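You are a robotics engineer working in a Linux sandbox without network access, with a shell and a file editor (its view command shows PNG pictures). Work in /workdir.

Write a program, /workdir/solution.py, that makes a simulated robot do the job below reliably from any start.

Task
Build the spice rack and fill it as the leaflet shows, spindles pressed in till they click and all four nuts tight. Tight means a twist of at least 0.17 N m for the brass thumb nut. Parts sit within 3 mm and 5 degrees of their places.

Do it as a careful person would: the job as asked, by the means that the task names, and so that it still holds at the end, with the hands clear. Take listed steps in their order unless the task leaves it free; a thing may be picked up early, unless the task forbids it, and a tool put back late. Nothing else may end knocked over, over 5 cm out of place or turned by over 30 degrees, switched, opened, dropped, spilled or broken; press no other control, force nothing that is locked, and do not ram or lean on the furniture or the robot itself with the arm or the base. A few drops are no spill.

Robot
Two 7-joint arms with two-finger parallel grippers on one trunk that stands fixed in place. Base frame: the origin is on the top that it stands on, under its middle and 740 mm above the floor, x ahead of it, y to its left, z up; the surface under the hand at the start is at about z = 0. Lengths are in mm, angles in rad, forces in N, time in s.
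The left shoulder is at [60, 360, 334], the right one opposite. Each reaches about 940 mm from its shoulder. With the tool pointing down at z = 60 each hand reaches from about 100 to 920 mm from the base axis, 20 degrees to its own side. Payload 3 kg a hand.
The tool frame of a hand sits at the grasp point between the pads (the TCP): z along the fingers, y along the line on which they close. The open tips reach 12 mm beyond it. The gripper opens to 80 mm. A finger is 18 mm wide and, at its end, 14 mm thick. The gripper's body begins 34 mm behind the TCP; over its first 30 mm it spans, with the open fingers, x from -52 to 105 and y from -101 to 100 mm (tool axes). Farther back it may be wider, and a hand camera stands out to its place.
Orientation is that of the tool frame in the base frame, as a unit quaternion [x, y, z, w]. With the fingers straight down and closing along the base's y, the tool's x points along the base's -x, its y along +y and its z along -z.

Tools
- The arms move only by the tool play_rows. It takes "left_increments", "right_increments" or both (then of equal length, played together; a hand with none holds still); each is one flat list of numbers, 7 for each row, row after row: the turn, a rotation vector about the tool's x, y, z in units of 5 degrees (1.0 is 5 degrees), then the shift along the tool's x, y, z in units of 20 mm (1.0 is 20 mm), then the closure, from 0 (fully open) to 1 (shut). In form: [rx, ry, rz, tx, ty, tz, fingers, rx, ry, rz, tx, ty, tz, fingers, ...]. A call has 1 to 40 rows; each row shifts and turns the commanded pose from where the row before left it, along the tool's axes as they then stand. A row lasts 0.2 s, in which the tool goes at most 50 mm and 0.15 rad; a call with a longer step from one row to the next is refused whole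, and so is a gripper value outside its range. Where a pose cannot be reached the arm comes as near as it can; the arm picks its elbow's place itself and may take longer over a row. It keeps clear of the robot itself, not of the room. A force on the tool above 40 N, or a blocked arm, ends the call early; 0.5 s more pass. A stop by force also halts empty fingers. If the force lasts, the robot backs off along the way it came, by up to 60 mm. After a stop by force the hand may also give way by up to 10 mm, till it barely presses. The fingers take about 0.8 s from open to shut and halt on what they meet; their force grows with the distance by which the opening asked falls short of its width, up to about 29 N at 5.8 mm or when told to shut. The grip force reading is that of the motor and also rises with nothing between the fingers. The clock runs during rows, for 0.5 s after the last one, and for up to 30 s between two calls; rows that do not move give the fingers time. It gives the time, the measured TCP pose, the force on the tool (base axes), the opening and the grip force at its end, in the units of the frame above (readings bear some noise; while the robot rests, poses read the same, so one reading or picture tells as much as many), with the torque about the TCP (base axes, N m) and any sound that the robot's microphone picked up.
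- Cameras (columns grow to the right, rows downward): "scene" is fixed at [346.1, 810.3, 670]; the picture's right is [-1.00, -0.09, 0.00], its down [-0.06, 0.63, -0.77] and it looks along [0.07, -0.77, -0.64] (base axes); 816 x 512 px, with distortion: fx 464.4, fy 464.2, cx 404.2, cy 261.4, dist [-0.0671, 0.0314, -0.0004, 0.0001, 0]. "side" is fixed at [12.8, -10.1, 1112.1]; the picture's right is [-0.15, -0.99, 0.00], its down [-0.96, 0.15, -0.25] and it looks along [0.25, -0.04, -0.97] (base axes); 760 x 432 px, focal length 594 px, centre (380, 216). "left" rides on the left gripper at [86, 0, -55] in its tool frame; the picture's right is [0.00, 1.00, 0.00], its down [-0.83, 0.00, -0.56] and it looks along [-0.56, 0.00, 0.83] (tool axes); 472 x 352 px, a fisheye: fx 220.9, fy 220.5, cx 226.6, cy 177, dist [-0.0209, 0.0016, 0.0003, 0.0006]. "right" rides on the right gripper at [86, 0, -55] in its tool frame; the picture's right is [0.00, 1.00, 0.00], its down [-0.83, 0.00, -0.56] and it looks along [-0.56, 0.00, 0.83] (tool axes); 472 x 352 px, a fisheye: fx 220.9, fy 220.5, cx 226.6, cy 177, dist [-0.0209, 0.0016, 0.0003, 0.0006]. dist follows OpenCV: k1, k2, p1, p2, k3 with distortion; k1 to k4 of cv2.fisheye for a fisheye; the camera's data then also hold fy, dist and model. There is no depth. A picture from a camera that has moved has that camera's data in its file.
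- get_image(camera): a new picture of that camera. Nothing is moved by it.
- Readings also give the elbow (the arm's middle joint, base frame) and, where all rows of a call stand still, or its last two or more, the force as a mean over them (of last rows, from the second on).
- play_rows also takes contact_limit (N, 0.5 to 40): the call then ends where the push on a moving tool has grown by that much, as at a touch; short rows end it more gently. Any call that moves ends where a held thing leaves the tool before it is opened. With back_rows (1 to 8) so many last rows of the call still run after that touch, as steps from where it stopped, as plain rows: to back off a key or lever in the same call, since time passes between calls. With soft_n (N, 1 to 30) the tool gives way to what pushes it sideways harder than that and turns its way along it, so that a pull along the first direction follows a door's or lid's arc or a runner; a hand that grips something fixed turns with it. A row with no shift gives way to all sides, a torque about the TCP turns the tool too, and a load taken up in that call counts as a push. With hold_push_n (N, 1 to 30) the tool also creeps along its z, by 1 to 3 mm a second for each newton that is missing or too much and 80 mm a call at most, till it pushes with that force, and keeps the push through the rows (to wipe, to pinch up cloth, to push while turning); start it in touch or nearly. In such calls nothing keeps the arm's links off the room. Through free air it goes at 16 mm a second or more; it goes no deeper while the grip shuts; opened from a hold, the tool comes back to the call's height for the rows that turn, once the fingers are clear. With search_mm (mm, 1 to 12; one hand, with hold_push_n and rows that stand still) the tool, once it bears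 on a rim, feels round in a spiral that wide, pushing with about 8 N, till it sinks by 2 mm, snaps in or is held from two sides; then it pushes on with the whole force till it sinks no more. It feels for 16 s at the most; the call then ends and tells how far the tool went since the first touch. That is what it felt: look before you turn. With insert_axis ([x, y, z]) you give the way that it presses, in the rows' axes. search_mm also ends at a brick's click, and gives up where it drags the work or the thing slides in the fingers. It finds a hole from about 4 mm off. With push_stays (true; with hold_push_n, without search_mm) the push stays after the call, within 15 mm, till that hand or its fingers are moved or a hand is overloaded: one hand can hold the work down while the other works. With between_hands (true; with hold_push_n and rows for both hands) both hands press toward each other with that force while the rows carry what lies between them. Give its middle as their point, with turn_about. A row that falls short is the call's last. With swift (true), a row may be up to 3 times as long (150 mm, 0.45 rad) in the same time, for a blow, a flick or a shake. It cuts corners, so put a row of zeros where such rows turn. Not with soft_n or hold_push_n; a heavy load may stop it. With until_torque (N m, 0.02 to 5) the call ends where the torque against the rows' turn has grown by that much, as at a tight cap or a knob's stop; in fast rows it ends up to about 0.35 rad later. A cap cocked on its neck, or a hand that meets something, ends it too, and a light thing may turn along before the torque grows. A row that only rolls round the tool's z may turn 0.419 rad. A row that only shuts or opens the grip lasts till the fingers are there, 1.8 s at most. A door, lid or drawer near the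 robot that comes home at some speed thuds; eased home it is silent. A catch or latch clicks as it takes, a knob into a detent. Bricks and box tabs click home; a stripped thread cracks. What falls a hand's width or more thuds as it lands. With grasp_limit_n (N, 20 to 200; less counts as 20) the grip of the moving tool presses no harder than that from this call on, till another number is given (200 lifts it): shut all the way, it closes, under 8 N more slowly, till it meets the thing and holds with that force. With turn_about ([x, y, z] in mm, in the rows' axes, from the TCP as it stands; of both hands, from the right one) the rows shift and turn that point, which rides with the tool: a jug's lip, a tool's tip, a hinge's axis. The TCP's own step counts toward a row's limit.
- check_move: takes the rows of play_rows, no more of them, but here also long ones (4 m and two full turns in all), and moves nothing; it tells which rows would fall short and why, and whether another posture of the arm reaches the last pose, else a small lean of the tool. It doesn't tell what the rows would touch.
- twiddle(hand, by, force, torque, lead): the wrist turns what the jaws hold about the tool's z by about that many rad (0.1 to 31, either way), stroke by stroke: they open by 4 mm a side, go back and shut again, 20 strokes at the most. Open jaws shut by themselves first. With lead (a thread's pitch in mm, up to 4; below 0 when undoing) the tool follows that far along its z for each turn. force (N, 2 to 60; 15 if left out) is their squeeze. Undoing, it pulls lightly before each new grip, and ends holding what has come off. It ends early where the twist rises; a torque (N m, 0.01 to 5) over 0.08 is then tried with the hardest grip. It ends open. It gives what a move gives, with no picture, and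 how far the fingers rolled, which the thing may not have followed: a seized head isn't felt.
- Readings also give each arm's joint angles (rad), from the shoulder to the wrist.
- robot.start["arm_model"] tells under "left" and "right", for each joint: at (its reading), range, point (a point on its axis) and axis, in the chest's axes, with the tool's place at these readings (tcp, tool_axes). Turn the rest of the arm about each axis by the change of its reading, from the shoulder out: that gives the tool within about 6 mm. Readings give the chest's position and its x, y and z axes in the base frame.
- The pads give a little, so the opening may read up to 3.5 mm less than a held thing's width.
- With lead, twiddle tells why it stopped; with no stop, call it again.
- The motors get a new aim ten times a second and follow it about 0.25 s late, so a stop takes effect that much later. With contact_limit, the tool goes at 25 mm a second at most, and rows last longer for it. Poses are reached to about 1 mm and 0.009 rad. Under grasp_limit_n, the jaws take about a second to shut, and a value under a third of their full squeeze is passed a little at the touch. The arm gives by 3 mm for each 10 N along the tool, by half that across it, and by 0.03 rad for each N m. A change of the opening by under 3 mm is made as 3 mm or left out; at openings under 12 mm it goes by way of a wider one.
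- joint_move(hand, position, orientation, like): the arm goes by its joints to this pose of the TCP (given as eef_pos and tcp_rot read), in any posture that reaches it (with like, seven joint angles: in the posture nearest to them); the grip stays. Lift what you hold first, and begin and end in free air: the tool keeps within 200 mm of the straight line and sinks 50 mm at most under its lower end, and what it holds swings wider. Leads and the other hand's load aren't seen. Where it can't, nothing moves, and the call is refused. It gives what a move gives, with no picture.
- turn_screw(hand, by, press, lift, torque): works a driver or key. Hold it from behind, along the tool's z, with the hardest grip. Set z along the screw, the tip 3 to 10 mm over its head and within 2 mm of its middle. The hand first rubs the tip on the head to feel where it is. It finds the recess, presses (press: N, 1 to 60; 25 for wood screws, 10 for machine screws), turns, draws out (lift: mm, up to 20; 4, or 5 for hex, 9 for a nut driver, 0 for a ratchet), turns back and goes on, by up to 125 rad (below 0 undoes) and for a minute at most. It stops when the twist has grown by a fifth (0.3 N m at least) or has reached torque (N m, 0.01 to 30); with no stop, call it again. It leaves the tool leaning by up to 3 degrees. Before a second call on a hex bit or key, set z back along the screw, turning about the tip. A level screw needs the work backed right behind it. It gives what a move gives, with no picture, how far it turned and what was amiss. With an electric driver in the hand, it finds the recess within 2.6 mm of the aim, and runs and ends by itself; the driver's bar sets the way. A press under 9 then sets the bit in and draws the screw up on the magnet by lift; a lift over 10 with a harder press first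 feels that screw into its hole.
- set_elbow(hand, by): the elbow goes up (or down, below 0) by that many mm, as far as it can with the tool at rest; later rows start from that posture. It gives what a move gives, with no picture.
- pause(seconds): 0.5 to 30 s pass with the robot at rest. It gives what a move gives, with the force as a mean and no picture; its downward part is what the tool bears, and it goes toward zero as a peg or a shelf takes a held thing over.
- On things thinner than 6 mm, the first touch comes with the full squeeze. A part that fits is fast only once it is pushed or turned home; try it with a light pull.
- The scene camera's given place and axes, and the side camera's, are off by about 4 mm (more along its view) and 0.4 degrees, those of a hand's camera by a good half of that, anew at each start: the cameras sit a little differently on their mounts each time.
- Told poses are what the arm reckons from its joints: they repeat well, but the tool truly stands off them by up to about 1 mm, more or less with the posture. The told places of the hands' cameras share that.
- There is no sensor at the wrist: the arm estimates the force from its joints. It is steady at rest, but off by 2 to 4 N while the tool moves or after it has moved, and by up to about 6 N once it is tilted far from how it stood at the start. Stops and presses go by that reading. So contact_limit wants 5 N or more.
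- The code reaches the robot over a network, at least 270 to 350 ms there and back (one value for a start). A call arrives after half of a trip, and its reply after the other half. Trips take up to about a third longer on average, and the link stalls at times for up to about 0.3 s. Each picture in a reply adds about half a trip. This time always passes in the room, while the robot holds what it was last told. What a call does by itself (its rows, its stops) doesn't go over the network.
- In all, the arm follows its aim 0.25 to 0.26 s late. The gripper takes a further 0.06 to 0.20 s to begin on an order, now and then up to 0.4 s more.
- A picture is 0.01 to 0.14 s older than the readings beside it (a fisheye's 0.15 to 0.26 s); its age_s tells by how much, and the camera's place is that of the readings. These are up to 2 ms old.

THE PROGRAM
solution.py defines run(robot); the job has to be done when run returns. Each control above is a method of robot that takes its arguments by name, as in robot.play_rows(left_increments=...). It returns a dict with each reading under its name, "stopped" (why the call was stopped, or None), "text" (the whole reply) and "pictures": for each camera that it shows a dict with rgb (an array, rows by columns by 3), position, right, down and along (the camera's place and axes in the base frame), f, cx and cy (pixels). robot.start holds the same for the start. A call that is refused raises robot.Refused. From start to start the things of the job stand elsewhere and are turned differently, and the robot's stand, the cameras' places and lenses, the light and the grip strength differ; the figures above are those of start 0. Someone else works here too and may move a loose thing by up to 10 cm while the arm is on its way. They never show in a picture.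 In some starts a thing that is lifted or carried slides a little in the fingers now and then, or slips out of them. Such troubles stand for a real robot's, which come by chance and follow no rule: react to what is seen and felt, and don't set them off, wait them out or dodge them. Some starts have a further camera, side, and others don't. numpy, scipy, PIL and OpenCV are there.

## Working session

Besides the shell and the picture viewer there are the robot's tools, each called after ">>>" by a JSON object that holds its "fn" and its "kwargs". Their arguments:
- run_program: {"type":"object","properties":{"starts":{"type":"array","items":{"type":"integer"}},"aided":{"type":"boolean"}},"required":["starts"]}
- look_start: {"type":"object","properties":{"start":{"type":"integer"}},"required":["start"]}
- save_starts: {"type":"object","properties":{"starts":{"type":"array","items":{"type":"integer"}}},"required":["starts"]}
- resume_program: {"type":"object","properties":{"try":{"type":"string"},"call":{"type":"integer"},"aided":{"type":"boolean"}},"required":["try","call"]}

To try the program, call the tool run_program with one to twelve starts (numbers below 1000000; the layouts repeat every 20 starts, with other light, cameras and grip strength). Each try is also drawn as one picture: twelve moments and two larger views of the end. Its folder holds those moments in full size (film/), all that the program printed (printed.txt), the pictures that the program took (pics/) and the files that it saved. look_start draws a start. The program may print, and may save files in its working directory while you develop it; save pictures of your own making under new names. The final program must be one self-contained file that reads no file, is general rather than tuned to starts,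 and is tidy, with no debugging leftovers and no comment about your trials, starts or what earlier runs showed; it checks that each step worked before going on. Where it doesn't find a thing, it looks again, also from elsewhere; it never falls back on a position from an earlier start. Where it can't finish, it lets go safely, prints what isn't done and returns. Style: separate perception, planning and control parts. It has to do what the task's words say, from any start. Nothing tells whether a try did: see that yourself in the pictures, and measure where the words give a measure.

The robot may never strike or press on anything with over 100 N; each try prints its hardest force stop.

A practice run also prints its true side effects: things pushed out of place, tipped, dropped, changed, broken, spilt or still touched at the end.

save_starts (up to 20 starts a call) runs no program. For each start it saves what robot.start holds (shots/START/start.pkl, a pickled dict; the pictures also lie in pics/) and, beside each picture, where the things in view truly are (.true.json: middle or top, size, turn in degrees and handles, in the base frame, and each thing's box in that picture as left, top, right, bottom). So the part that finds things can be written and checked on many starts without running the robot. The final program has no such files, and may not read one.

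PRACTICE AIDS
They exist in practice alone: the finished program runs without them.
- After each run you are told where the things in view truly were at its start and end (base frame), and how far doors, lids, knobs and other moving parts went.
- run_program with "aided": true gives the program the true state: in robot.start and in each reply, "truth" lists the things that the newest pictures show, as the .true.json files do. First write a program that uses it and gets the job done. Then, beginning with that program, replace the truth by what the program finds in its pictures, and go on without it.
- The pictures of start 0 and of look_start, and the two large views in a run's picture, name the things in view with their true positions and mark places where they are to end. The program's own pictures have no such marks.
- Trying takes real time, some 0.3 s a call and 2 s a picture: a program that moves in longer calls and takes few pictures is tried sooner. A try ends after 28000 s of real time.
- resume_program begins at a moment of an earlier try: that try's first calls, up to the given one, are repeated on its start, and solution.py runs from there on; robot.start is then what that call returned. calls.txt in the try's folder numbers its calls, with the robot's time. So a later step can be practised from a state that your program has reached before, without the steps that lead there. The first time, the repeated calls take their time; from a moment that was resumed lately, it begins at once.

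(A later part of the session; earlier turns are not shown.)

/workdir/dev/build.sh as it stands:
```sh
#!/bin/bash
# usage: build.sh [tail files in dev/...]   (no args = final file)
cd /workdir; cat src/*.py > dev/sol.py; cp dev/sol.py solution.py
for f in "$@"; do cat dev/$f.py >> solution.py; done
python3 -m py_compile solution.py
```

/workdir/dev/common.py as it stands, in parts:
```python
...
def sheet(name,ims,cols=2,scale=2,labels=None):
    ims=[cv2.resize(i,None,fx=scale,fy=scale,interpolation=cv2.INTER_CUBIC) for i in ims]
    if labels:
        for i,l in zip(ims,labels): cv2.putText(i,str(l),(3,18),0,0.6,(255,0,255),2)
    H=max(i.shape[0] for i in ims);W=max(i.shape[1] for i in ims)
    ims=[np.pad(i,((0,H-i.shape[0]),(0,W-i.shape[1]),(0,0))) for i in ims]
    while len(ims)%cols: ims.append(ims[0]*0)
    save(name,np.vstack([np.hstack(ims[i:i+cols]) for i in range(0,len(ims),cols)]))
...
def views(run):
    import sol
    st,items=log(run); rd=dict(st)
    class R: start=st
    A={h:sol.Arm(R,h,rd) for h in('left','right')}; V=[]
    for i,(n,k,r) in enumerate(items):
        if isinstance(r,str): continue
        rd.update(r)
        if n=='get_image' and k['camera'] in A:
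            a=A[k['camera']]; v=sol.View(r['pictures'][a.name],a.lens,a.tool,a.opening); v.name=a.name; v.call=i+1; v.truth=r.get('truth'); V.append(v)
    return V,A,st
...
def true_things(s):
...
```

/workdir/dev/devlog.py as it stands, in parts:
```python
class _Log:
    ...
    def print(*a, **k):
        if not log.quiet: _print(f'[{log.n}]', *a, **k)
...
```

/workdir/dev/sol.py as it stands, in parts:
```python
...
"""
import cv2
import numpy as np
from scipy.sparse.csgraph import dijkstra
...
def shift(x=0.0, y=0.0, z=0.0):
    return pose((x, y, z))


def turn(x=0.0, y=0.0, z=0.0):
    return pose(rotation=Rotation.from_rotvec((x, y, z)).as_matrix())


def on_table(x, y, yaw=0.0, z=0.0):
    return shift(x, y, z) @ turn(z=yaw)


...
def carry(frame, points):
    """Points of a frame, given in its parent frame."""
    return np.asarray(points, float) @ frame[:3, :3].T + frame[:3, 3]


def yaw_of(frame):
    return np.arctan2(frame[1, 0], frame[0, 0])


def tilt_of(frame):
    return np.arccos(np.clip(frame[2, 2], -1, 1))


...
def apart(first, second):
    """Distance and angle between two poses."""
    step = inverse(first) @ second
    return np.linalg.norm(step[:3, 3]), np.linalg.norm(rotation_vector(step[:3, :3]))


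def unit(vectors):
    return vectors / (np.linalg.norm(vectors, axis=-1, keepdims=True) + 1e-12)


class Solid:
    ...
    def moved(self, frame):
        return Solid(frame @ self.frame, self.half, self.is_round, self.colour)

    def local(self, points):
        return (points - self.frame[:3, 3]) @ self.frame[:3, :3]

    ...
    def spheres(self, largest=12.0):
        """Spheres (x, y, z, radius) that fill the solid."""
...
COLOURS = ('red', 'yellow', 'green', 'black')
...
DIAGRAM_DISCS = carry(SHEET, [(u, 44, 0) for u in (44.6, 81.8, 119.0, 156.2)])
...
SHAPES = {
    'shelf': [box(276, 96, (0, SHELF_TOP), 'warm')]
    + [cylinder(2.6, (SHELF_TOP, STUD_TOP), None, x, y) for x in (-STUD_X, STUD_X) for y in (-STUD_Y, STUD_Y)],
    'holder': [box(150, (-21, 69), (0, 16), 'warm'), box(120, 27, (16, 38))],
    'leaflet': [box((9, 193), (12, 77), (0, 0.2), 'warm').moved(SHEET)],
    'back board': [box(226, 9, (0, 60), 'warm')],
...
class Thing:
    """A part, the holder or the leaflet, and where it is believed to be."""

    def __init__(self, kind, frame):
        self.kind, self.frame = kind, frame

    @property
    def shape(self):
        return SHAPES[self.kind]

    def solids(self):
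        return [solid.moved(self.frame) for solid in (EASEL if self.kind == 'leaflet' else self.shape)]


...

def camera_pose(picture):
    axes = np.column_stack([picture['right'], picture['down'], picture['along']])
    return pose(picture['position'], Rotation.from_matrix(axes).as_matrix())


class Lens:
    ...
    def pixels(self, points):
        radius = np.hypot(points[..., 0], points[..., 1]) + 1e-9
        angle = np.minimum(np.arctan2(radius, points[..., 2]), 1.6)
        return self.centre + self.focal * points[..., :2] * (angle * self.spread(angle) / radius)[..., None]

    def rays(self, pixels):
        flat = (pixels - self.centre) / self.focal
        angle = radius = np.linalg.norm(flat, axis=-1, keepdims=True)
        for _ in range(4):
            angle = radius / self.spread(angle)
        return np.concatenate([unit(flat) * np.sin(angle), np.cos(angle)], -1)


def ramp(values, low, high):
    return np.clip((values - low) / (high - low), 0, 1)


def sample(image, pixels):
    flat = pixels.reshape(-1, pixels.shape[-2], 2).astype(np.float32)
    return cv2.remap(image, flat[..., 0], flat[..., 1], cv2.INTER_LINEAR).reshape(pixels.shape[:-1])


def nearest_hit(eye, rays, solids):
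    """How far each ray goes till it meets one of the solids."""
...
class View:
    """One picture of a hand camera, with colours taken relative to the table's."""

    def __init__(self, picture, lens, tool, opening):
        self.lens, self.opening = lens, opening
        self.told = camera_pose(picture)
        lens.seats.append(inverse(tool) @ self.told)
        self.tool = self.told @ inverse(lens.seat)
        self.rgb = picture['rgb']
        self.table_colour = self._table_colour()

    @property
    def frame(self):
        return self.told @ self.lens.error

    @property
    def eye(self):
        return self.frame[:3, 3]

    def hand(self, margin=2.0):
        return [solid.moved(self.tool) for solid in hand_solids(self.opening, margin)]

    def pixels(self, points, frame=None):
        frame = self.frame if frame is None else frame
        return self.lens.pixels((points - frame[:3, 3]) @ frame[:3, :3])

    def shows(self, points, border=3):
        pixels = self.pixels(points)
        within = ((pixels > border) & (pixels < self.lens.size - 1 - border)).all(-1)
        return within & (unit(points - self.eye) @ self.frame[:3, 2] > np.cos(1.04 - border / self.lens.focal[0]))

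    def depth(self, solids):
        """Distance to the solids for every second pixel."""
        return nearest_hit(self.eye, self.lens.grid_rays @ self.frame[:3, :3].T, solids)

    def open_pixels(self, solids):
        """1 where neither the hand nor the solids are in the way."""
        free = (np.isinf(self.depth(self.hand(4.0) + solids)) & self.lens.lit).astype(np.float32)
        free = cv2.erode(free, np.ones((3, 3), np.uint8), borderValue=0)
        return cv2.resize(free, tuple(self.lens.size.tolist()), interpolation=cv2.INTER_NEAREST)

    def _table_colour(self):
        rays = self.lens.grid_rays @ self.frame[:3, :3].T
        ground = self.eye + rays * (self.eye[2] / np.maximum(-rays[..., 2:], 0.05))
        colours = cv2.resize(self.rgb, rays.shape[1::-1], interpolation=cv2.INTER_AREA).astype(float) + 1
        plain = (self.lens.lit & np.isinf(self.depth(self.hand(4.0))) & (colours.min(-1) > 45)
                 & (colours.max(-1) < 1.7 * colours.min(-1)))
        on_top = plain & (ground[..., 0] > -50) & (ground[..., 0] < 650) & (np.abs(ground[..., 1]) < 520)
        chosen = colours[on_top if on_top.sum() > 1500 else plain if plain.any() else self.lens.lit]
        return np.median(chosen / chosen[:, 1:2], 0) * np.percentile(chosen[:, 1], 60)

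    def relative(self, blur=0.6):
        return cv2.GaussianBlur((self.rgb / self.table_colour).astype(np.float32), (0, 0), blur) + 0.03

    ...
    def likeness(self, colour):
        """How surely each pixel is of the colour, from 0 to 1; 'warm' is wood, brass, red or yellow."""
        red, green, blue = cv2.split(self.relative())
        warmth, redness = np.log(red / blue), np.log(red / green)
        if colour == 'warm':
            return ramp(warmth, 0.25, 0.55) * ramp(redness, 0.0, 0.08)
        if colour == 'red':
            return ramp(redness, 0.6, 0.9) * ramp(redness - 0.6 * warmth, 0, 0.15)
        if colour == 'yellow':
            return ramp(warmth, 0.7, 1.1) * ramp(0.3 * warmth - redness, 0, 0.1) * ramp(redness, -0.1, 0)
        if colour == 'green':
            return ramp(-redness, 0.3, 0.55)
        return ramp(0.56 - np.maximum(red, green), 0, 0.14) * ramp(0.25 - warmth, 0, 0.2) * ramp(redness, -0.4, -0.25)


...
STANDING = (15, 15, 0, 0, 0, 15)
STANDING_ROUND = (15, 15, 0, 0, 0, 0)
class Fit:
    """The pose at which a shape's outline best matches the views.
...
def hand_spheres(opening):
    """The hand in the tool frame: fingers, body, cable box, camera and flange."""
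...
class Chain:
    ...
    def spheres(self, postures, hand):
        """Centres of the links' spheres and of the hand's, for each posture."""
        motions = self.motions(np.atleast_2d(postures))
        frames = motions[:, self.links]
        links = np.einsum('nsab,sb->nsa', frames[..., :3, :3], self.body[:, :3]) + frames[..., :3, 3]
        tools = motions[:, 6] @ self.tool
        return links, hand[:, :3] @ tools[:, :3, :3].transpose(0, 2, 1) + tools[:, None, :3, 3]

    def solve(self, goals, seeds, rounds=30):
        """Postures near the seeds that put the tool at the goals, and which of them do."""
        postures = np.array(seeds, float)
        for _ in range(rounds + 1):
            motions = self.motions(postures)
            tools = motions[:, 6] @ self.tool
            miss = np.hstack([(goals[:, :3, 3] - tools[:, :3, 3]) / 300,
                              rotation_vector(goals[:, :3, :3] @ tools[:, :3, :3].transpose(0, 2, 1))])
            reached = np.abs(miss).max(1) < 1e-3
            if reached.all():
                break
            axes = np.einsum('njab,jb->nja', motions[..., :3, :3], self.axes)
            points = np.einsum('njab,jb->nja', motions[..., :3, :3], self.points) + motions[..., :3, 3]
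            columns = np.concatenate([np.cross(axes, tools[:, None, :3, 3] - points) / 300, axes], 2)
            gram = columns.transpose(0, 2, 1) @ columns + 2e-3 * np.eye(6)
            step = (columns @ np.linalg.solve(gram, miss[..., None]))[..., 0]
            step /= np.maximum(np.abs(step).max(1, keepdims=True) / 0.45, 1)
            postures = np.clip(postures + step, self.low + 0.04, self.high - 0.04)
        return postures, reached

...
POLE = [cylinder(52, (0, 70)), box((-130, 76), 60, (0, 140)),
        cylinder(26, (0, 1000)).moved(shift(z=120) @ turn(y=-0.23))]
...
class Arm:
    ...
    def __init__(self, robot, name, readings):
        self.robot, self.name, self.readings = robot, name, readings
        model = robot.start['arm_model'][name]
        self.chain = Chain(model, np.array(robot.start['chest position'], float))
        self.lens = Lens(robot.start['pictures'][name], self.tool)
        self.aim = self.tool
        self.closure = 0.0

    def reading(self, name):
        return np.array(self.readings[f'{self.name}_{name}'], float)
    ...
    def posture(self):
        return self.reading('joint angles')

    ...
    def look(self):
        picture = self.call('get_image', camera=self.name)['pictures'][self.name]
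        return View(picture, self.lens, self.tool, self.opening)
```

View /workdir/dev/o.png

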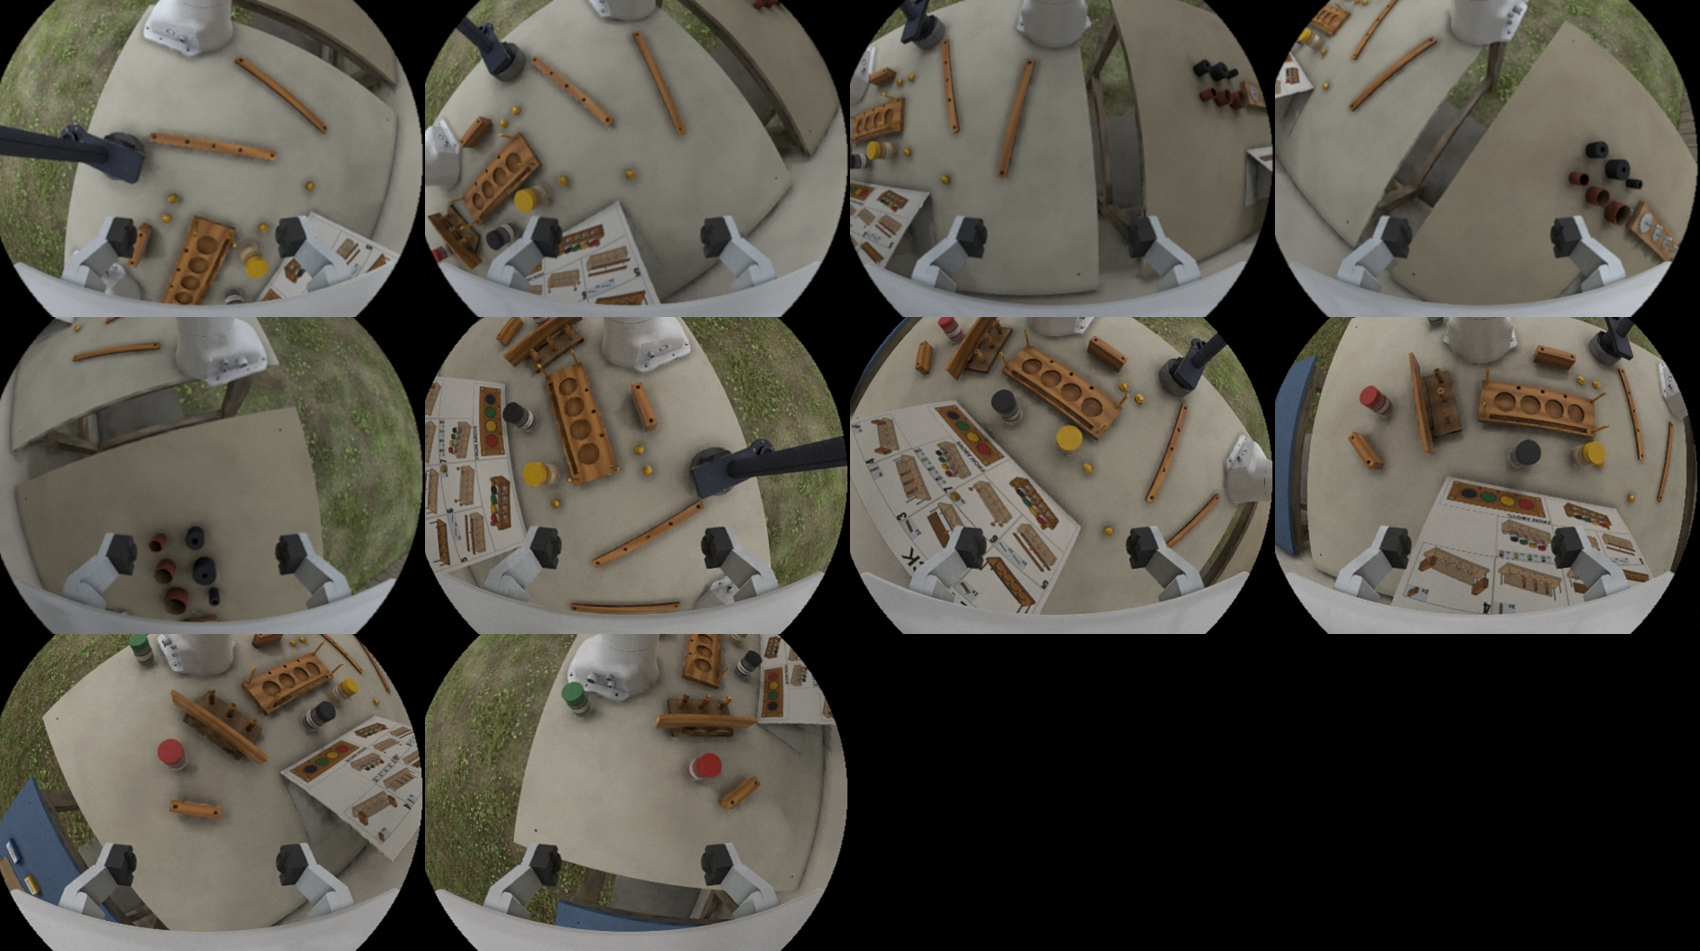

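```bash
cd /workdir; python3 - <<'E'
s=open('src/c0_cameras.py').read()
s=s.replace('''    """One picture of a hand camera, with colours taken relative to the table's."""

    def __init__(self, picture, lens, tool, opening):
        self.lens, self.opening = lens, opening
''','''    """One picture of a hand camera, with colours taken relative to the table's.

    `limbs` are the spheres (x, y, z, radius) that the arms filled when it was taken.
    """

    def __init__(self, picture, lens, tool, opening, limbs):
        self.lens, self.opening, self.limbs = lens, opening, limbs
''')
old=s[s.index("    def depth(self, solids):"):s.index("    def _table_colour")]
new='''    def depth(self, solids):
        """Distance to the solids for every second pixel."""
        return nearest_hit(self.eye, self.lens.grid_rays @ self.frame[:3, :3].T, solids)

    def clear_of(self, solids, spheres=()):
        """1 in the pixels that show neither the solids nor the spheres."""
        free = np.isinf(self.depth(solids)) & self.lens.lit
        for sphere in spheres:
            towards = (sphere[:3] - self.eye) @ self.frame[:3, :3]
            if towards @ towards > sphere[3] ** 2:
                free &= self.lens.grid_rays @ towards < np.sqrt(towards @ towards - sphere[3] ** 2)
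        free = cv2.erode(free.astype(np.float32), np.ones((3, 3), np.uint8), borderValue=0)
        return cv2.resize(free, tuple(self.lens.size.tolist()), interpolation=cv2.INTER_NEAREST)

'''
s=s.replace(old,new)
s=s.replace('''        if colour == 'warm':
            return ramp(warmth, 0.25, 0.55) * ramp(redness, 0.0, 0.08)
''','''        if colour == 'table':
            return ramp(0.3 - np.abs(warmth), 0, 0.14) * ramp(0.16 - np.abs(redness), 0, 0.08) * ramp(green, 0.4, 0.58)
        if colour == 'warm':
            return cv2.morphologyEx(ramp(warmth, 0.25, 0.55) * ramp(redness, 0.0, 0.08), cv2.MORPH_CLOSE, np.ones((3, 3)))
''')
open('src/c0_cameras.py','w').write(s)

s=open('src/d_kinematics.py').read()
s=s.replace('''    def solve(self, goals''','''    def filled(self, posture, hand):
        """The spheres (x, y, z, radius) of the links and of the hand in one posture."""
        return np.column_stack([np.concatenate(self.spheres(posture, hand), 1)[0], [*self.body[:, 3], *hand[:, 3]]])

    def solve(self, goals''')
open('src/d_kinematics.py','w').write(s)

s=open('src/g_control.py').read()
s=s.replace('''        return View(picture, self.lens, self.tool, self.opening)''','''        return View(picture, self.lens, self.tool, self.opening, self.limbs())

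    def limbs(self):
        """What of the arms may stand before this arm's camera."""
        own = self.chain.filled(self.posture, np.zeros((0, 4)))[self.chain.links <= 3]
        return np.concatenate([own, self.other.chain.filled(self.other.posture, hand_spheres(self.other.opening))])''')
s=s.replace('''        self.closure = 0.0
''','''        self.closure = 0.0
        self.other = None
''',1)
open('src/g_control.py','w').write(s)

s=open('dev/common.py').read()
s=s.replace("for h in('left','right')}; V=[]","for h in('left','right')}; V=[]; A['left'].other=A['right']; A['right'].other=A['left']")
s=s.replace("a.lens,a.tool,a.opening);","a.lens,a.tool,a.opening,a.limbs());")
open('dev/common.py','w').write(s)
E
cat > src/c2_search.py <<'E'


# ======================================================================================================
# Perception: searching the table
# ======================================================================================================

CELL = 3.0
WHOLE_TABLE = ((-90, 690), (-780, 780))


class Search:
    """Maps of where some views show things standing on the table, with what is known already left out.

    A spot lies under a thing only if the whole column over it has the thing's colour, so that even a
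    single view gives a footprint.
    """

    def __init__(self, views, known, area=WHOLE_TABLE):
        self.views = views
        self.grid = np.stack(np.meshgrid(*(np.arange(*span, CELL) for span in area)), -1)
        self.open = [view.clear_of(view.hand(4.0) + known, view.limbs) for view in views]
        self.weights = [(300 ** 2 / (((self.grid - view.eye[:2]) ** 2).sum(-1) + view.eye[2] ** 2)) ** 1.5
                        for view in views]
        self.pixels, self.images = {}, {}

    def leave_out(self, solids):
        for view, mask in zip(self.views, self.open):
            mask *= view.clear_of(solids)

    def _slice(self, view, image, z):
        if (view, z) not in self.pixels:
            self.pixels[view, z] = view.pixels(np.dstack([self.grid, np.full(self.grid.shape[:2], z)])).astype(np.float32)
        return sample(image, self.pixels[view, z])

    def _likeness(self, view, colour):
        if (view, colour) not in self.images:
            self.images[view, colour] = view.likeness(colour)
        return self.images[view, colour]

    def footprints(self, colour, low, high):
        """Near 1 where the colour fills the heights from low to high, near -1 on bare table."""
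        heights = sorted({round(z) for z in np.linspace(low, high, 2 + int((high - low) / 25))})
        total, weight = 0.0, 0.03
        for view, mask, nearness in zip(self.views, self.open, self.weights):
            seen = np.min([self._slice(view, mask, z) for z in heights], 0)
            like = np.min([self._slice(view, self._likeness(view, colour), z) for z in heights], 0)
            bare = np.max([self._slice(view, self._likeness(view, 'table') * mask, z) for z in heights], 0)
            total = total + nearness * (seen * like - bare)
            weight = weight + nearness * np.maximum(seen, bare)
        return (total / weight).astype(np.float32)

    def peaks(self, scores, count, spacing):
        """The indices of the highest scores that lie at least the spacing apart."""
        scores, found = scores.copy(), []
        for _ in range(count):
            found.append(np.unravel_index(scores.argmax(), scores.shape))
            scores[np.linalg.norm(self.grid - self.grid[found[-1]], axis=-1) < spacing] = -np.inf
        return found

    def candidates(self, shape, count, full_turn=False):
        """The likeliest poses of a shape on the table, best first, each with a score up to 1."""
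        solids = [solid for solid in shape if solid.colour]
        reach = max(np.linalg.norm(solid.frame[:2, 3]) + np.linalg.norm(solid.extent[:2]) for solid in solids)
        steps = CELL * np.arange(-int(reach / CELL) - 5, int(reach / CELL) + 6)
        spots = np.stack([*np.meshgrid(steps, steps), np.zeros((len(steps),) * 2)], -1)
        maps = [self.footprints(s.colour, s.frame[2, 3] - s.extent[2] + 2, s.frame[2, 3] + s.extent[2] - 2) for s in solids]
        turns = 1 if all(s.is_round and tilt_of(s.frame) < 0.1 for s in solids) else int(reach / 2.2) + 6
        yaws = np.arange(turns * (1 + full_turn)) * np.pi / turns
        scores = []
        for yaw in yaws:
            turned = carry(turn(z=-yaw), spots)
            distances = [solid.distance(turned + (0, 0, solid.frame[2, 3])) for solid in solids]
            parts = []
            for distance, footprints in zip(distances, maps):
                inside, around = distance < -1, (np.min(distances, 0) > 3) & (distance < 13)
                parts += [cv2.filter2D(footprints, -1, sign * (area / area.sum()).astype(np.float32),
                                       borderType=cv2.BORDER_CONSTANT) for sign, area in ((1, inside), (-1, around))]
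            scores.append((np.min(parts, 0) + np.mean(parts, 0)) / 2)
        best, which = np.max(scores, 0), np.argmax(scores, 0)
        return [(float(best[i]), on_table(*self.grid[i], yaws[which[i]])) for i in self.peaks(best, count, 20)]

    def diagram(self):
        """The leaflet's pose and the colours of its row of jar lids, from left to right, with a score."""
        disc = cv2.getStructuringElement(cv2.MORPH_ELLIPSE, (5, 5)).astype(np.float32)
        height = DIAGRAM_DISCS[0, 2]
        maps = {c: cv2.filter2D(self.footprints(c, height, height), -1, disc / disc.sum()) for c in COLOURS}
        spots = {c: self.peaks(maps[c], 6, 25) for c in COLOURS}
        length = DIAGRAM_DISCS[3, 0] - DIAGRAM_DISCS[0, 0]
        best = (-np.inf, None, None)
        for order in itertools.permutations(COLOURS):
            for first, last in itertools.product(spots[order[0]], spots[order[3]]):
                start, way = self.grid[first], self.grid[last] - self.grid[first]
                if abs(np.linalg.norm(way) - length) < 12 and way[0] * start[1] > way[1] * start[0]:
                    cells = np.round(np.linspace(first, last, 4)).astype(int)
                    score = np.mean([maps[colour][tuple(cell)] for colour, cell in zip(order, cells)])
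                    if score > best[0]:
                        middle = on_table(*start + way / 2, np.arctan2(way[1], way[0]))
                        best = (score, middle @ shift(*-DIAGRAM_DISCS.mean(0)[:2]), order)
        return best


def shade(views, frame, spots, others):
    """How much darker than the wood round about the views show some spots of a part: about 1 on plain wood."""
    points = carry(frame, spots)
    values, weights = [], []
    for view in views:
        distances = np.linalg.norm(points - view.eye, axis=1)
        hidden = nearest_hit(view.eye, unit(points - view.eye), others + view.hand()) < distances - 2
        values.append(sample(view.relative()[..., 0].copy(), view.pixels(points)[None])[0])
        weights.append((view.shows(points) & ~hidden) * ((view.eye[2] - points[:, 2]) / distances ** 2) ** 4)
    return np.array(values), np.array(weights)
E
python3 - <<'E'
s=open('/workdir/src/a_geometry.py').read()
s=s.replace('import cv2\n','import itertools\n\nimport cv2\n')
s=s.replace('''    def local(self, points):''','''    @property
    def extent(self):
        """Half sizes along the axes of the parent frame."""
        return np.abs(self.frame[:3, :3]) @ self.half

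    def local(self, points):''')
open('/workdir/src/a_geometry.py','w').write(s)
E
dev/build.sh; cd dev; cat > s2.py <<'E'
from common import *
import sol,sys,time
from sol import *
V,A,st=views(sys.argv[1]); V=[v for v in V if v.eye[2]>300]
known=POLE+A['left'].chain.stand+A['right'].chain.stand
t=time.time(); S=Search(V,known); print(time.time()-t)
sc,F,order=S.diagram(); print(sc,order,np.round(F[:2,3]),np.degrees(yaw_of(F)),time.time()-t)
f=Fit(SHAPES['leaflet'],F,V,known,STANDING); print(np.round(f.values,1),f.share)
S.leave_out(Thing('leaflet',f.frame).solids())
ims=[S.footprints(*a) for a in (('warm',2,8),('warm',2,48),('red',78,90),('yellow',78,90),('green',78,90),('black',78,90))]
print(time.time()-t)
sheet('o.png',[np.dstack([((m.T[::-1,::-1]+1)*127).clip(0,255).astype(np.uint8)]*3) for m in ims],2,1.3)
E
python3 s2.py 006_start1
```

```text
0.3037540912628174
0.8074658 ('red', 'yellow', 'green', 'black') [ 426. -188.] -94.63546342690265 1.2033612728118896
[ 2.4  0.3  0.   0.   0.  -2.8  0.   0.   0.   0.   0.   0.  -0.4] 0.8770642201834863
3.8719189167022705
```

View /workdir/dev/o.png

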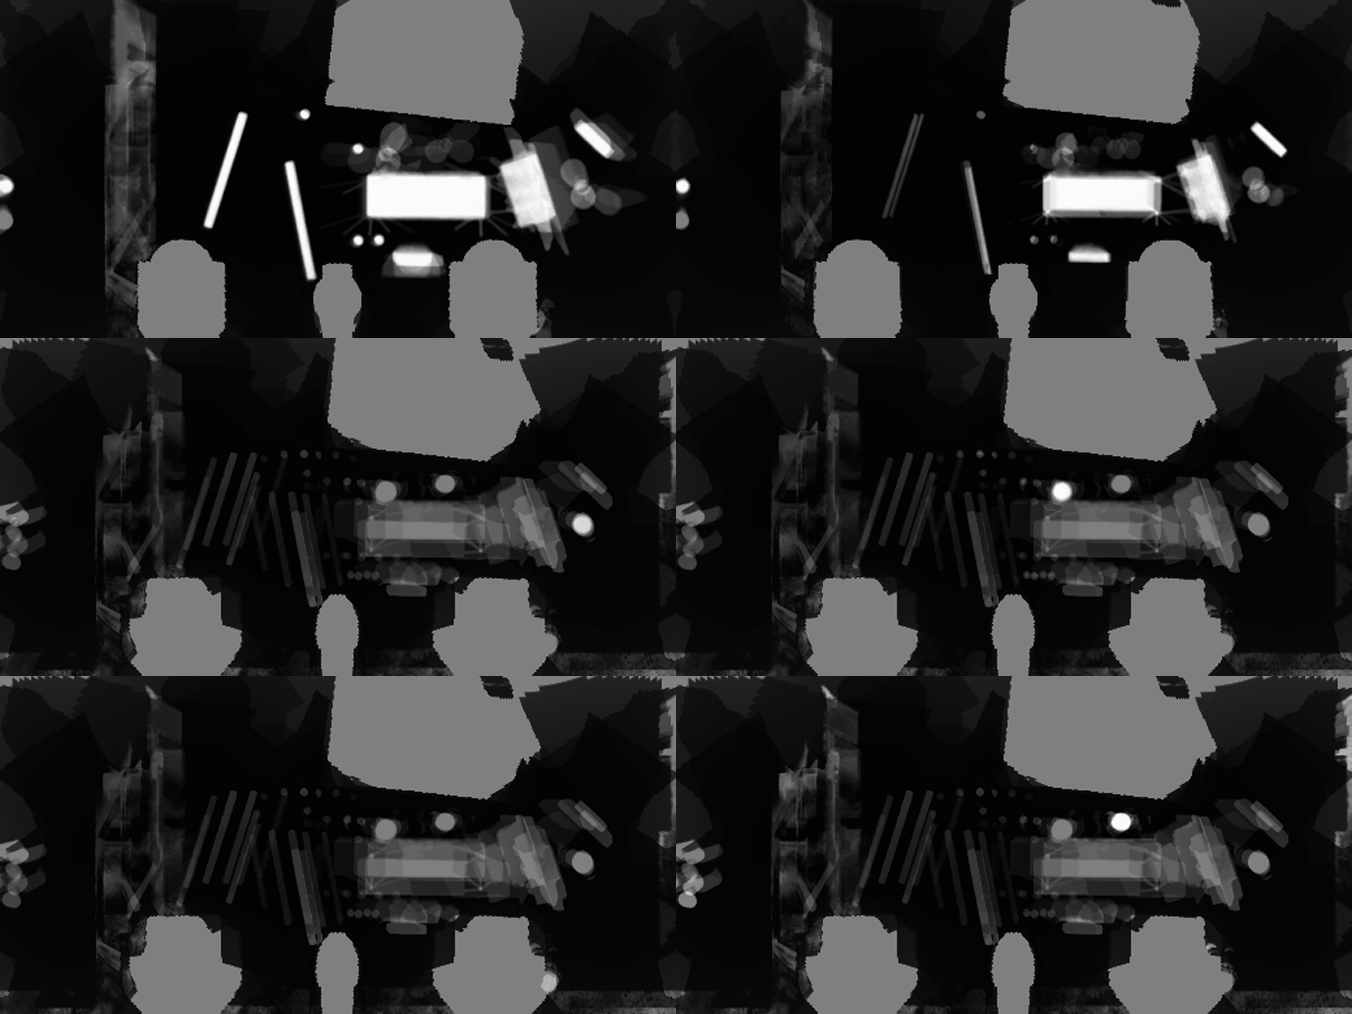

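```bash
cd /workdir; python3 - <<'E'
s=open('src/c0_cameras.py').read()
old=s[s.index("    def depth(self, solids):"):s.index("    def _table_colour")]
new='''    def depth(self, solids, spheres=()):
        """Distance to the solids and spheres for every second pixel."""
        depth = nearest_hit(self.eye, self.lens.grid_rays @ self.frame[:3, :3].T, solids)
        for sphere in spheres:
            towards = (sphere[:3] - self.eye) @ self.frame[:3, :3]
            edge = np.sqrt(max(towards @ towards - sphere[3] ** 2, 1.0))
            depth[(self.lens.grid_rays @ towards > edge) & (depth > edge)] = edge
        return depth

    def sight(self, solids, spheres=()):
        """How far each pixel sees before it comes near the solids or spheres."""
        depth = np.where(self.lens.lit, np.minimum(self.depth(solids, spheres), FAR), 0).astype(np.float32)
        depth = cv2.erode(depth, np.ones((3, 3), np.uint8), borderValue=0)
        return cv2.resize(depth, tuple(self.lens.size.tolist()), interpolation=cv2.INTER_NEAREST)

'''
s=s.replace(old,new)
s=s.replace('def camera_pose(picture):','FAR = 5000.0\n\n\ndef camera_pose(picture):')
open('src/c0_cameras.py','w').write(s)
s=open('src/c2_search.py').read()
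old=s[s.index("    def __init__(self, views"):s.index("    def peaks")]
new='''    def __init__(self, views, fixed, area=WHOLE_TABLE):
        self.views = views
        self.grid = np.stack(np.meshgrid(*(np.arange(*span, CELL) for span in area)), -1)
        self.sight = {view: view.sight(view.hand(4.0) + fixed, view.limbs) for view in views}
        self.unexplained = {view: np.ones_like(self.sight[view]) for view in views}
        self.rays, self.images = {}, {}

    def leave_out(self, solids):
        for view in self.views:
            sight = view.sight(solids)
            self.sight[view] = np.minimum(self.sight[view], sight)
            self.unexplained[view] *= sight == FAR

    def _slice(self, view, z, colour):
        """For the grid at a height: whether the view can tell, the colour's likeness and the table's."""
        if (view, z) not in self.rays:
            points = np.dstack([self.grid, np.full(self.grid.shape[:2], z)])
            self.rays[view, z] = np.dstack([view.pixels(points), np.linalg.norm(points - view.eye, axis=-1)]).astype(np.float32)
        for name in (colour, 'table'):
            if (view, name) not in self.images:
                self.images[view, name] = view.likeness(name)
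        pixels, distances = self.rays[view, z][..., :2], self.rays[view, z][..., 2]
        seen = (sample(self.sight[view], pixels) > distances).astype(np.float32)
        if colour == 'warm':
            seen *= sample(self.unexplained[view], pixels)
        return seen, sample(self.images[view, colour], pixels), seen * sample(self.images[view, 'table'], pixels)

    def footprints(self, colour, low, high):
        """Near 1 where the colour fills the heights from low to high, near -1 on bare table."""
        heights = sorted({round(z) for z in np.linspace(low, high, 2 + int((high - low) / 25))})
        total, weight = 0.0, 0.03
        for view in self.views:
            seen, like, bare = zip(*(self._slice(view, z, colour) for z in heights))
            seen, like, bare = np.min(seen, 0), np.min(like, 0), np.max(bare, 0)
            nearness = (300 / self.rays[view, heights[0]][..., 2]) ** 3
            total = total + nearness * (seen * like - bare)
            weight = weight + nearness * np.maximum(seen, bare)
        return (total / weight).astype(np.float32)

'''
s=s.replace(old,new)
open('src/c2_search.py','w').write(s)
E
dev/build.sh; cd dev; cat > s2.py <<'E'
from common import *
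import sol,sys,time
from sol import *
for run in sys.argv[1:]:
  V,A,st=views(run); V=[v for v in V if v.eye[2]>300]; n=int(run.split('start')[1]); T=true_things(n)
  if run==sys.argv[1]: print([np.round(v.table_colour).astype(int).tolist() for v in V])
  known=POLE+A['left'].chain.stand+A['right'].chain.stand
  t=time.time(); S=Search(V,known)
  sc,F,order=S.diagram()
  f=Fit(SHAPES['leaflet'],F,V,known,STANDING); print(run,'%.2f'%sc,''.join(c[0] for c in order),'%.2f'%f.share,end=' | ')
  L=Thing('leaflet',f.frame).solids(); S.leave_out(L); known=known+L
  for kind,cnt in [(c+' jar',1) for c in COLOURS]+[('shelf',1),('holder',1),('bored rail',2),('end board',2),('nut',4)]:
    shape=SHAPES[kind]
    if kind=='holder': shape=shape+[s.moved(shift(z=16)) for s in SHAPES['back board']]
    C=S.candidates(shape,cnt+1,kind=='holder'); out=[]
    for i,(sc,F) in enumerate(C):
        f=Fit(shape,F,V,known,STANDING_ROUND if kind=='nut' or 'jar' in kind else STANDING,(4,2,2))
        e=min(np.linalg.norm(f.frame[:2,3]-x.frame[:2,3]) for x in T if x.kind.split()[-1]==kind.split()[-1])
        out.append('%s%d/%d/%.0f'%('' if i<cnt else '~',sc*100,f.share*100,e))
        if i<cnt: so=[s.moved(f.frame) for s in shape]; S.leave_out(so); known=known+so
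    print(kind[:3],*out,end=' | ')
  print('%.0fs'%(time.time()-t))
E
python3 s2.py 006_start{1,4,5,6,7,8,9,12} 005_start0
```

```text
[[135, 133, 122], [125, 123, 113], [115, 113, 104], [135, 133, 122], [124, 122, 112], [130, 124, 110], [132, 126, 112], [129, 123, 109], [117, 111, 99], [109, 104, 93]]
006_start1 0.81 rygb 0.88 | red 68/98/2 ~21/0/4 | yel 69/82/2 ~21/0/3 | gre 54/100/4 ~20/0/2 | bla 84/88/2 ~22/13/879 | she 81/65/1 ~64/0/2 | hol 65/77/2 ~52/5/20 | bor 87/94/2 83/73/1 ~77/0/2 | end 90/94/1 69/79/2 ~60/0/4 | nut 85/81/2 83/77/2 81/89/1 80/89/147 ~21/36/815 | 17s
006_start4 0.85 rygb 0.99 | red 79/94/1 ~22/0/1 | yel 81/99/0 ~22/0/1 | gre 65/93/1 ~20/0/1 | bla 43/95/1 ~21/0/4 | she 85/89/1 ~69/0/1 | hol 59/82/1 ~46/2/23 | bor 89/98/1 85/70/2 ~80/0/4 | end 83/99/2 76/88/1 ~55/100/4 | nut 82/98/1 81/94/1 81/99/258 77/83/2 ~17/94/181 | 17s
006_start5 0.92 rygb 0.98 | red 81/69/2 ~20/0/1 | yel 77/81/1 ~20/0/1 | gre 62/61/4 ~20/0/3 | bla 83/87/2 ~21/0/475 | she 86/80/2 ~68/0/3 | hol 61/73/0 ~46/57/3 | bor 88/99/1 78/0/4 ~77/92/0 | end 82/79/1 75/75/2 ~55/0/1 | nut 79/87/217 78/88/1 76/85/2 73/81/1 ~48/50/84 | 17s
006_start6 0.73 rygb 0.64 | red 57/52/5 ~19/69/3 | yel 80/69/3 ~18/0/4 | gre 73/60/1 ~20/0/3 | bla 21/0/1 ~20/67/6 | she 83/79/0 ~68/32/8 | hol 54/50/2 ~43/19/7 | bor 81/80/4 74/88/1 ~69/52/22 | end 71/77/1 55/55/1 ~45/69/4 | nut 80/94/3 74/72/2 66/73/115 64/77/3 ~17/67/296 | 16s
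006_start7 0.83 rygb 0.77 | red 67/65/4 ~21/0/4 | yel 75/68/5 ~21/0/4 | gre 82/84/1 ~19/0/4 | bla 60/65/4 ~21/0/1 | she 82/54/2 ~66/59/2 | hol 53/48/4 ~44/2/37 | bor 80/69/4 75/52/5 ~71/5/22 | end 68/46/5 65/57/2 ~43/7/19 | nut 78/64/5 75/61/84 73/64/5 66/57/2 ~17/78/85 | 15s
006_start8 0.88 rygb 0.91 | red 61/96/3 ~22/0/2 | yel 80/81/2 ~22/0/2 | gre 68/76/4 ~21/0/3 | bla 70/62/2 ~24/0/400 | she 82/67/2 ~65/50/5 | hol 61/81/2 ~45/100/3 | bor 77/56/4 76/64/4 ~68/0/22 | end 74/74/2 72/60/2 ~45/35/4 | nut 75/67/6 71/66/6 69/58/7 67/74/296 ~17/53/144 | 15s
006_start9 0.91 rygb 0.90 | red 70/88/4 ~22/0/3 | yel 73/72/2 ~22/0/3 | gre 64/97/4 ~21/0/4 | bla 65/50/4 ~28/17/14 | she 78/70/3 ~61/0/2 | hol 65/75/4 ~50/7/3 | bor 88/80/2 84/75/2 ~76/0/2 | end 86/70/6 85/84/3 ~57/76/5 | nut 78/88/2 76/77/3 75/74/189 73/62/4 ~22/37/686 | 15s
006_start12 0.87 rygb 1.00 | red 64/95/2 ~20/0/2 | yel 67/89/2 ~21/0/183 | gre 67/83/3 ~21/0/1 | bla 83/74/2 ~21/0/1 | she 83/85/1 ~69/0/2 | hol 61/82/1 ~48/19/14 | bor 88/78/2 87/86/1 ~78/86/4 | end 81/82/1 80/96/1 ~56/0/27 | nut 83/91/71 82/90/1 77/82/2 75/90/3 ~18/92/212 | 16s
005_start0 0.86 rygb 0.87 | red 77/82/3 ~20/0/4 | yel 65/62/4 ~20/0/4 | gre 73/71/2 ~18/0/4 | bla 78/80/3 ~22/0/1 | she 86/75/3 ~69/8/17 | hol 59/80/1 ~45/0/22 | bor 73/32/3 68/40/5 ~65/6/21 | end 79/86/1 60/43/3 ~51/12/24 | nut 75/72/4 75/58/98 74/68/3 74/78/3 ~16/66/183 | 16s
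```

```bash
cd /workdir/dev; cat > s3.py <<'E'
from common import *
import sol,sys,time
from sol import *
ims=[]
for run in sys.argv[1:]:
  V,A,st=views(run); V=[v for v in V if v.eye[2]>300]; n=int(run.split('start')[1]); T=true_things(n)
  for k in ('black jar','red jar','green jar'):
    p=[t for t in T if t.kind==k][0].frame[:3,3]+(0,0,92)
    vs=sorted([v for v in V if v.shows(p[None],20)[0]],key=lambda v:np.linalg.norm(v.eye-p))[:3]; o=[]
    for v in vs:
        u=np.round(v.pixels(p)).astype(int); o.append(np.round(v.relative()[u[1]-1:u[1]+2,u[0]-1:u[0]+2].mean((0,1)),2).tolist())
        if k=='black jar': ims.append(cv2.getRectSubPix(v.rgb,(70,70),tuple(map(float,u))))
    print(n,k[:3],[[round(x,2) for x in a] for a in o])
sheet('o.png',ims,9,2)
E
python3 s3.py 006_start{1,4,5,6,7,8,9,12} 005_start0
```

```text
1 bla [[0.36, 0.37, 0.43], [0.33, 0.35, 0.39], [0.28, 0.28, 0.3]]
1 red [[1.13, 0.5, 0.53], [1.09, 0.4, 0.38], [1.07, 0.5, 0.54]]
1 gre [[0.63, 1.0, 0.78]]
4 bla [[0.33, 0.35, 0.4], [0.53, 0.55, 0.64], [0.27, 0.29, 0.32]]
4 red [[0.96, 0.37, 0.37], [0.92, 0.37, 0.37], [0.96, 0.36, 0.34]]
4 gre [[0.45, 0.79, 0.56], [0.57, 0.87, 0.7], [0.56, 0.86, 0.69]]
5 bla [[0.31, 0.32, 0.36], [0.32, 0.33, 0.36], [0.33, 0.34, 0.39]]
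5 red [[0.95, 0.37, 0.37], [0.94, 0.35, 0.34], [0.98, 0.38, 0.38]]
5 gre [[0.47, 0.73, 0.57], [0.44, 0.73, 0.54], [0.39, 0.66, 0.47]]
6 bla [[0.45, 0.46, 0.52], [0.29, 0.3, 0.34], [0.52, 0.54, 0.61]]
6 red [[0.96, 0.35, 0.34], [1.04, 0.52, 0.56], [1.01, 0.44, 0.46]]
6 gre [[0.39, 0.69, 0.46], [0.36, 0.64, 0.43], [0.39, 0.67, 0.46]]
7 bla [[0.31, 0.32, 0.36], [0.43, 0.44, 0.51], [0.3, 0.3, 0.34]]
7 red [[0.96, 0.43, 0.45], [0.94, 0.39, 0.41], [0.93, 0.34, 0.32]]
7 gre [[0.39, 0.7, 0.47], [0.37, 0.66, 0.44], [0.39, 0.69, 0.47]]
8 bla [[0.36, 0.37, 0.41], [0.35, 0.36, 0.41], [0.34, 0.36, 0.41]]
8 red [[1.1, 0.46, 0.48], [1.18, 0.59, 0.62], [1.15, 0.55, 0.59]]
8 gre [[0.42, 0.74, 0.5], [0.52, 0.82, 0.64], [0.52, 0.83, 0.64]]
9 bla [[0.36, 0.38, 0.44], [0.41, 0.42, 0.49], [0.31, 0.32, 0.36]]
9 red [[1.11, 0.46, 0.47], [1.18, 0.58, 0.62], [1.13, 0.54, 0.58]]
9 gre [[0.47, 0.81, 0.59], [0.61, 0.92, 0.75]]
12 bla [[0.32, 0.34, 0.38], [0.28, 0.29, 0.31], [0.31, 0.32, 0.36]]
12 red [[0.95, 0.34, 0.33], [1.05, 0.52, 0.55], [1.0, 0.39, 0.41]]
12 gre [[0.39, 0.67, 0.49], [0.46, 0.71, 0.57], [0.39, 0.67, 0.47]]
0 bla [[0.35, 0.37, 0.41], [0.31, 0.32, 0.35], [0.36, 0.36, 0.41]]
0 red [[0.98, 0.37, 0.36], [0.96, 0.36, 0.35], [0.96, 0.36, 0.34]]
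0 gre [[0.41, 0.7, 0.49], [0.43, 0.73, 0.53], [0.36, 0.65, 0.43]]
```

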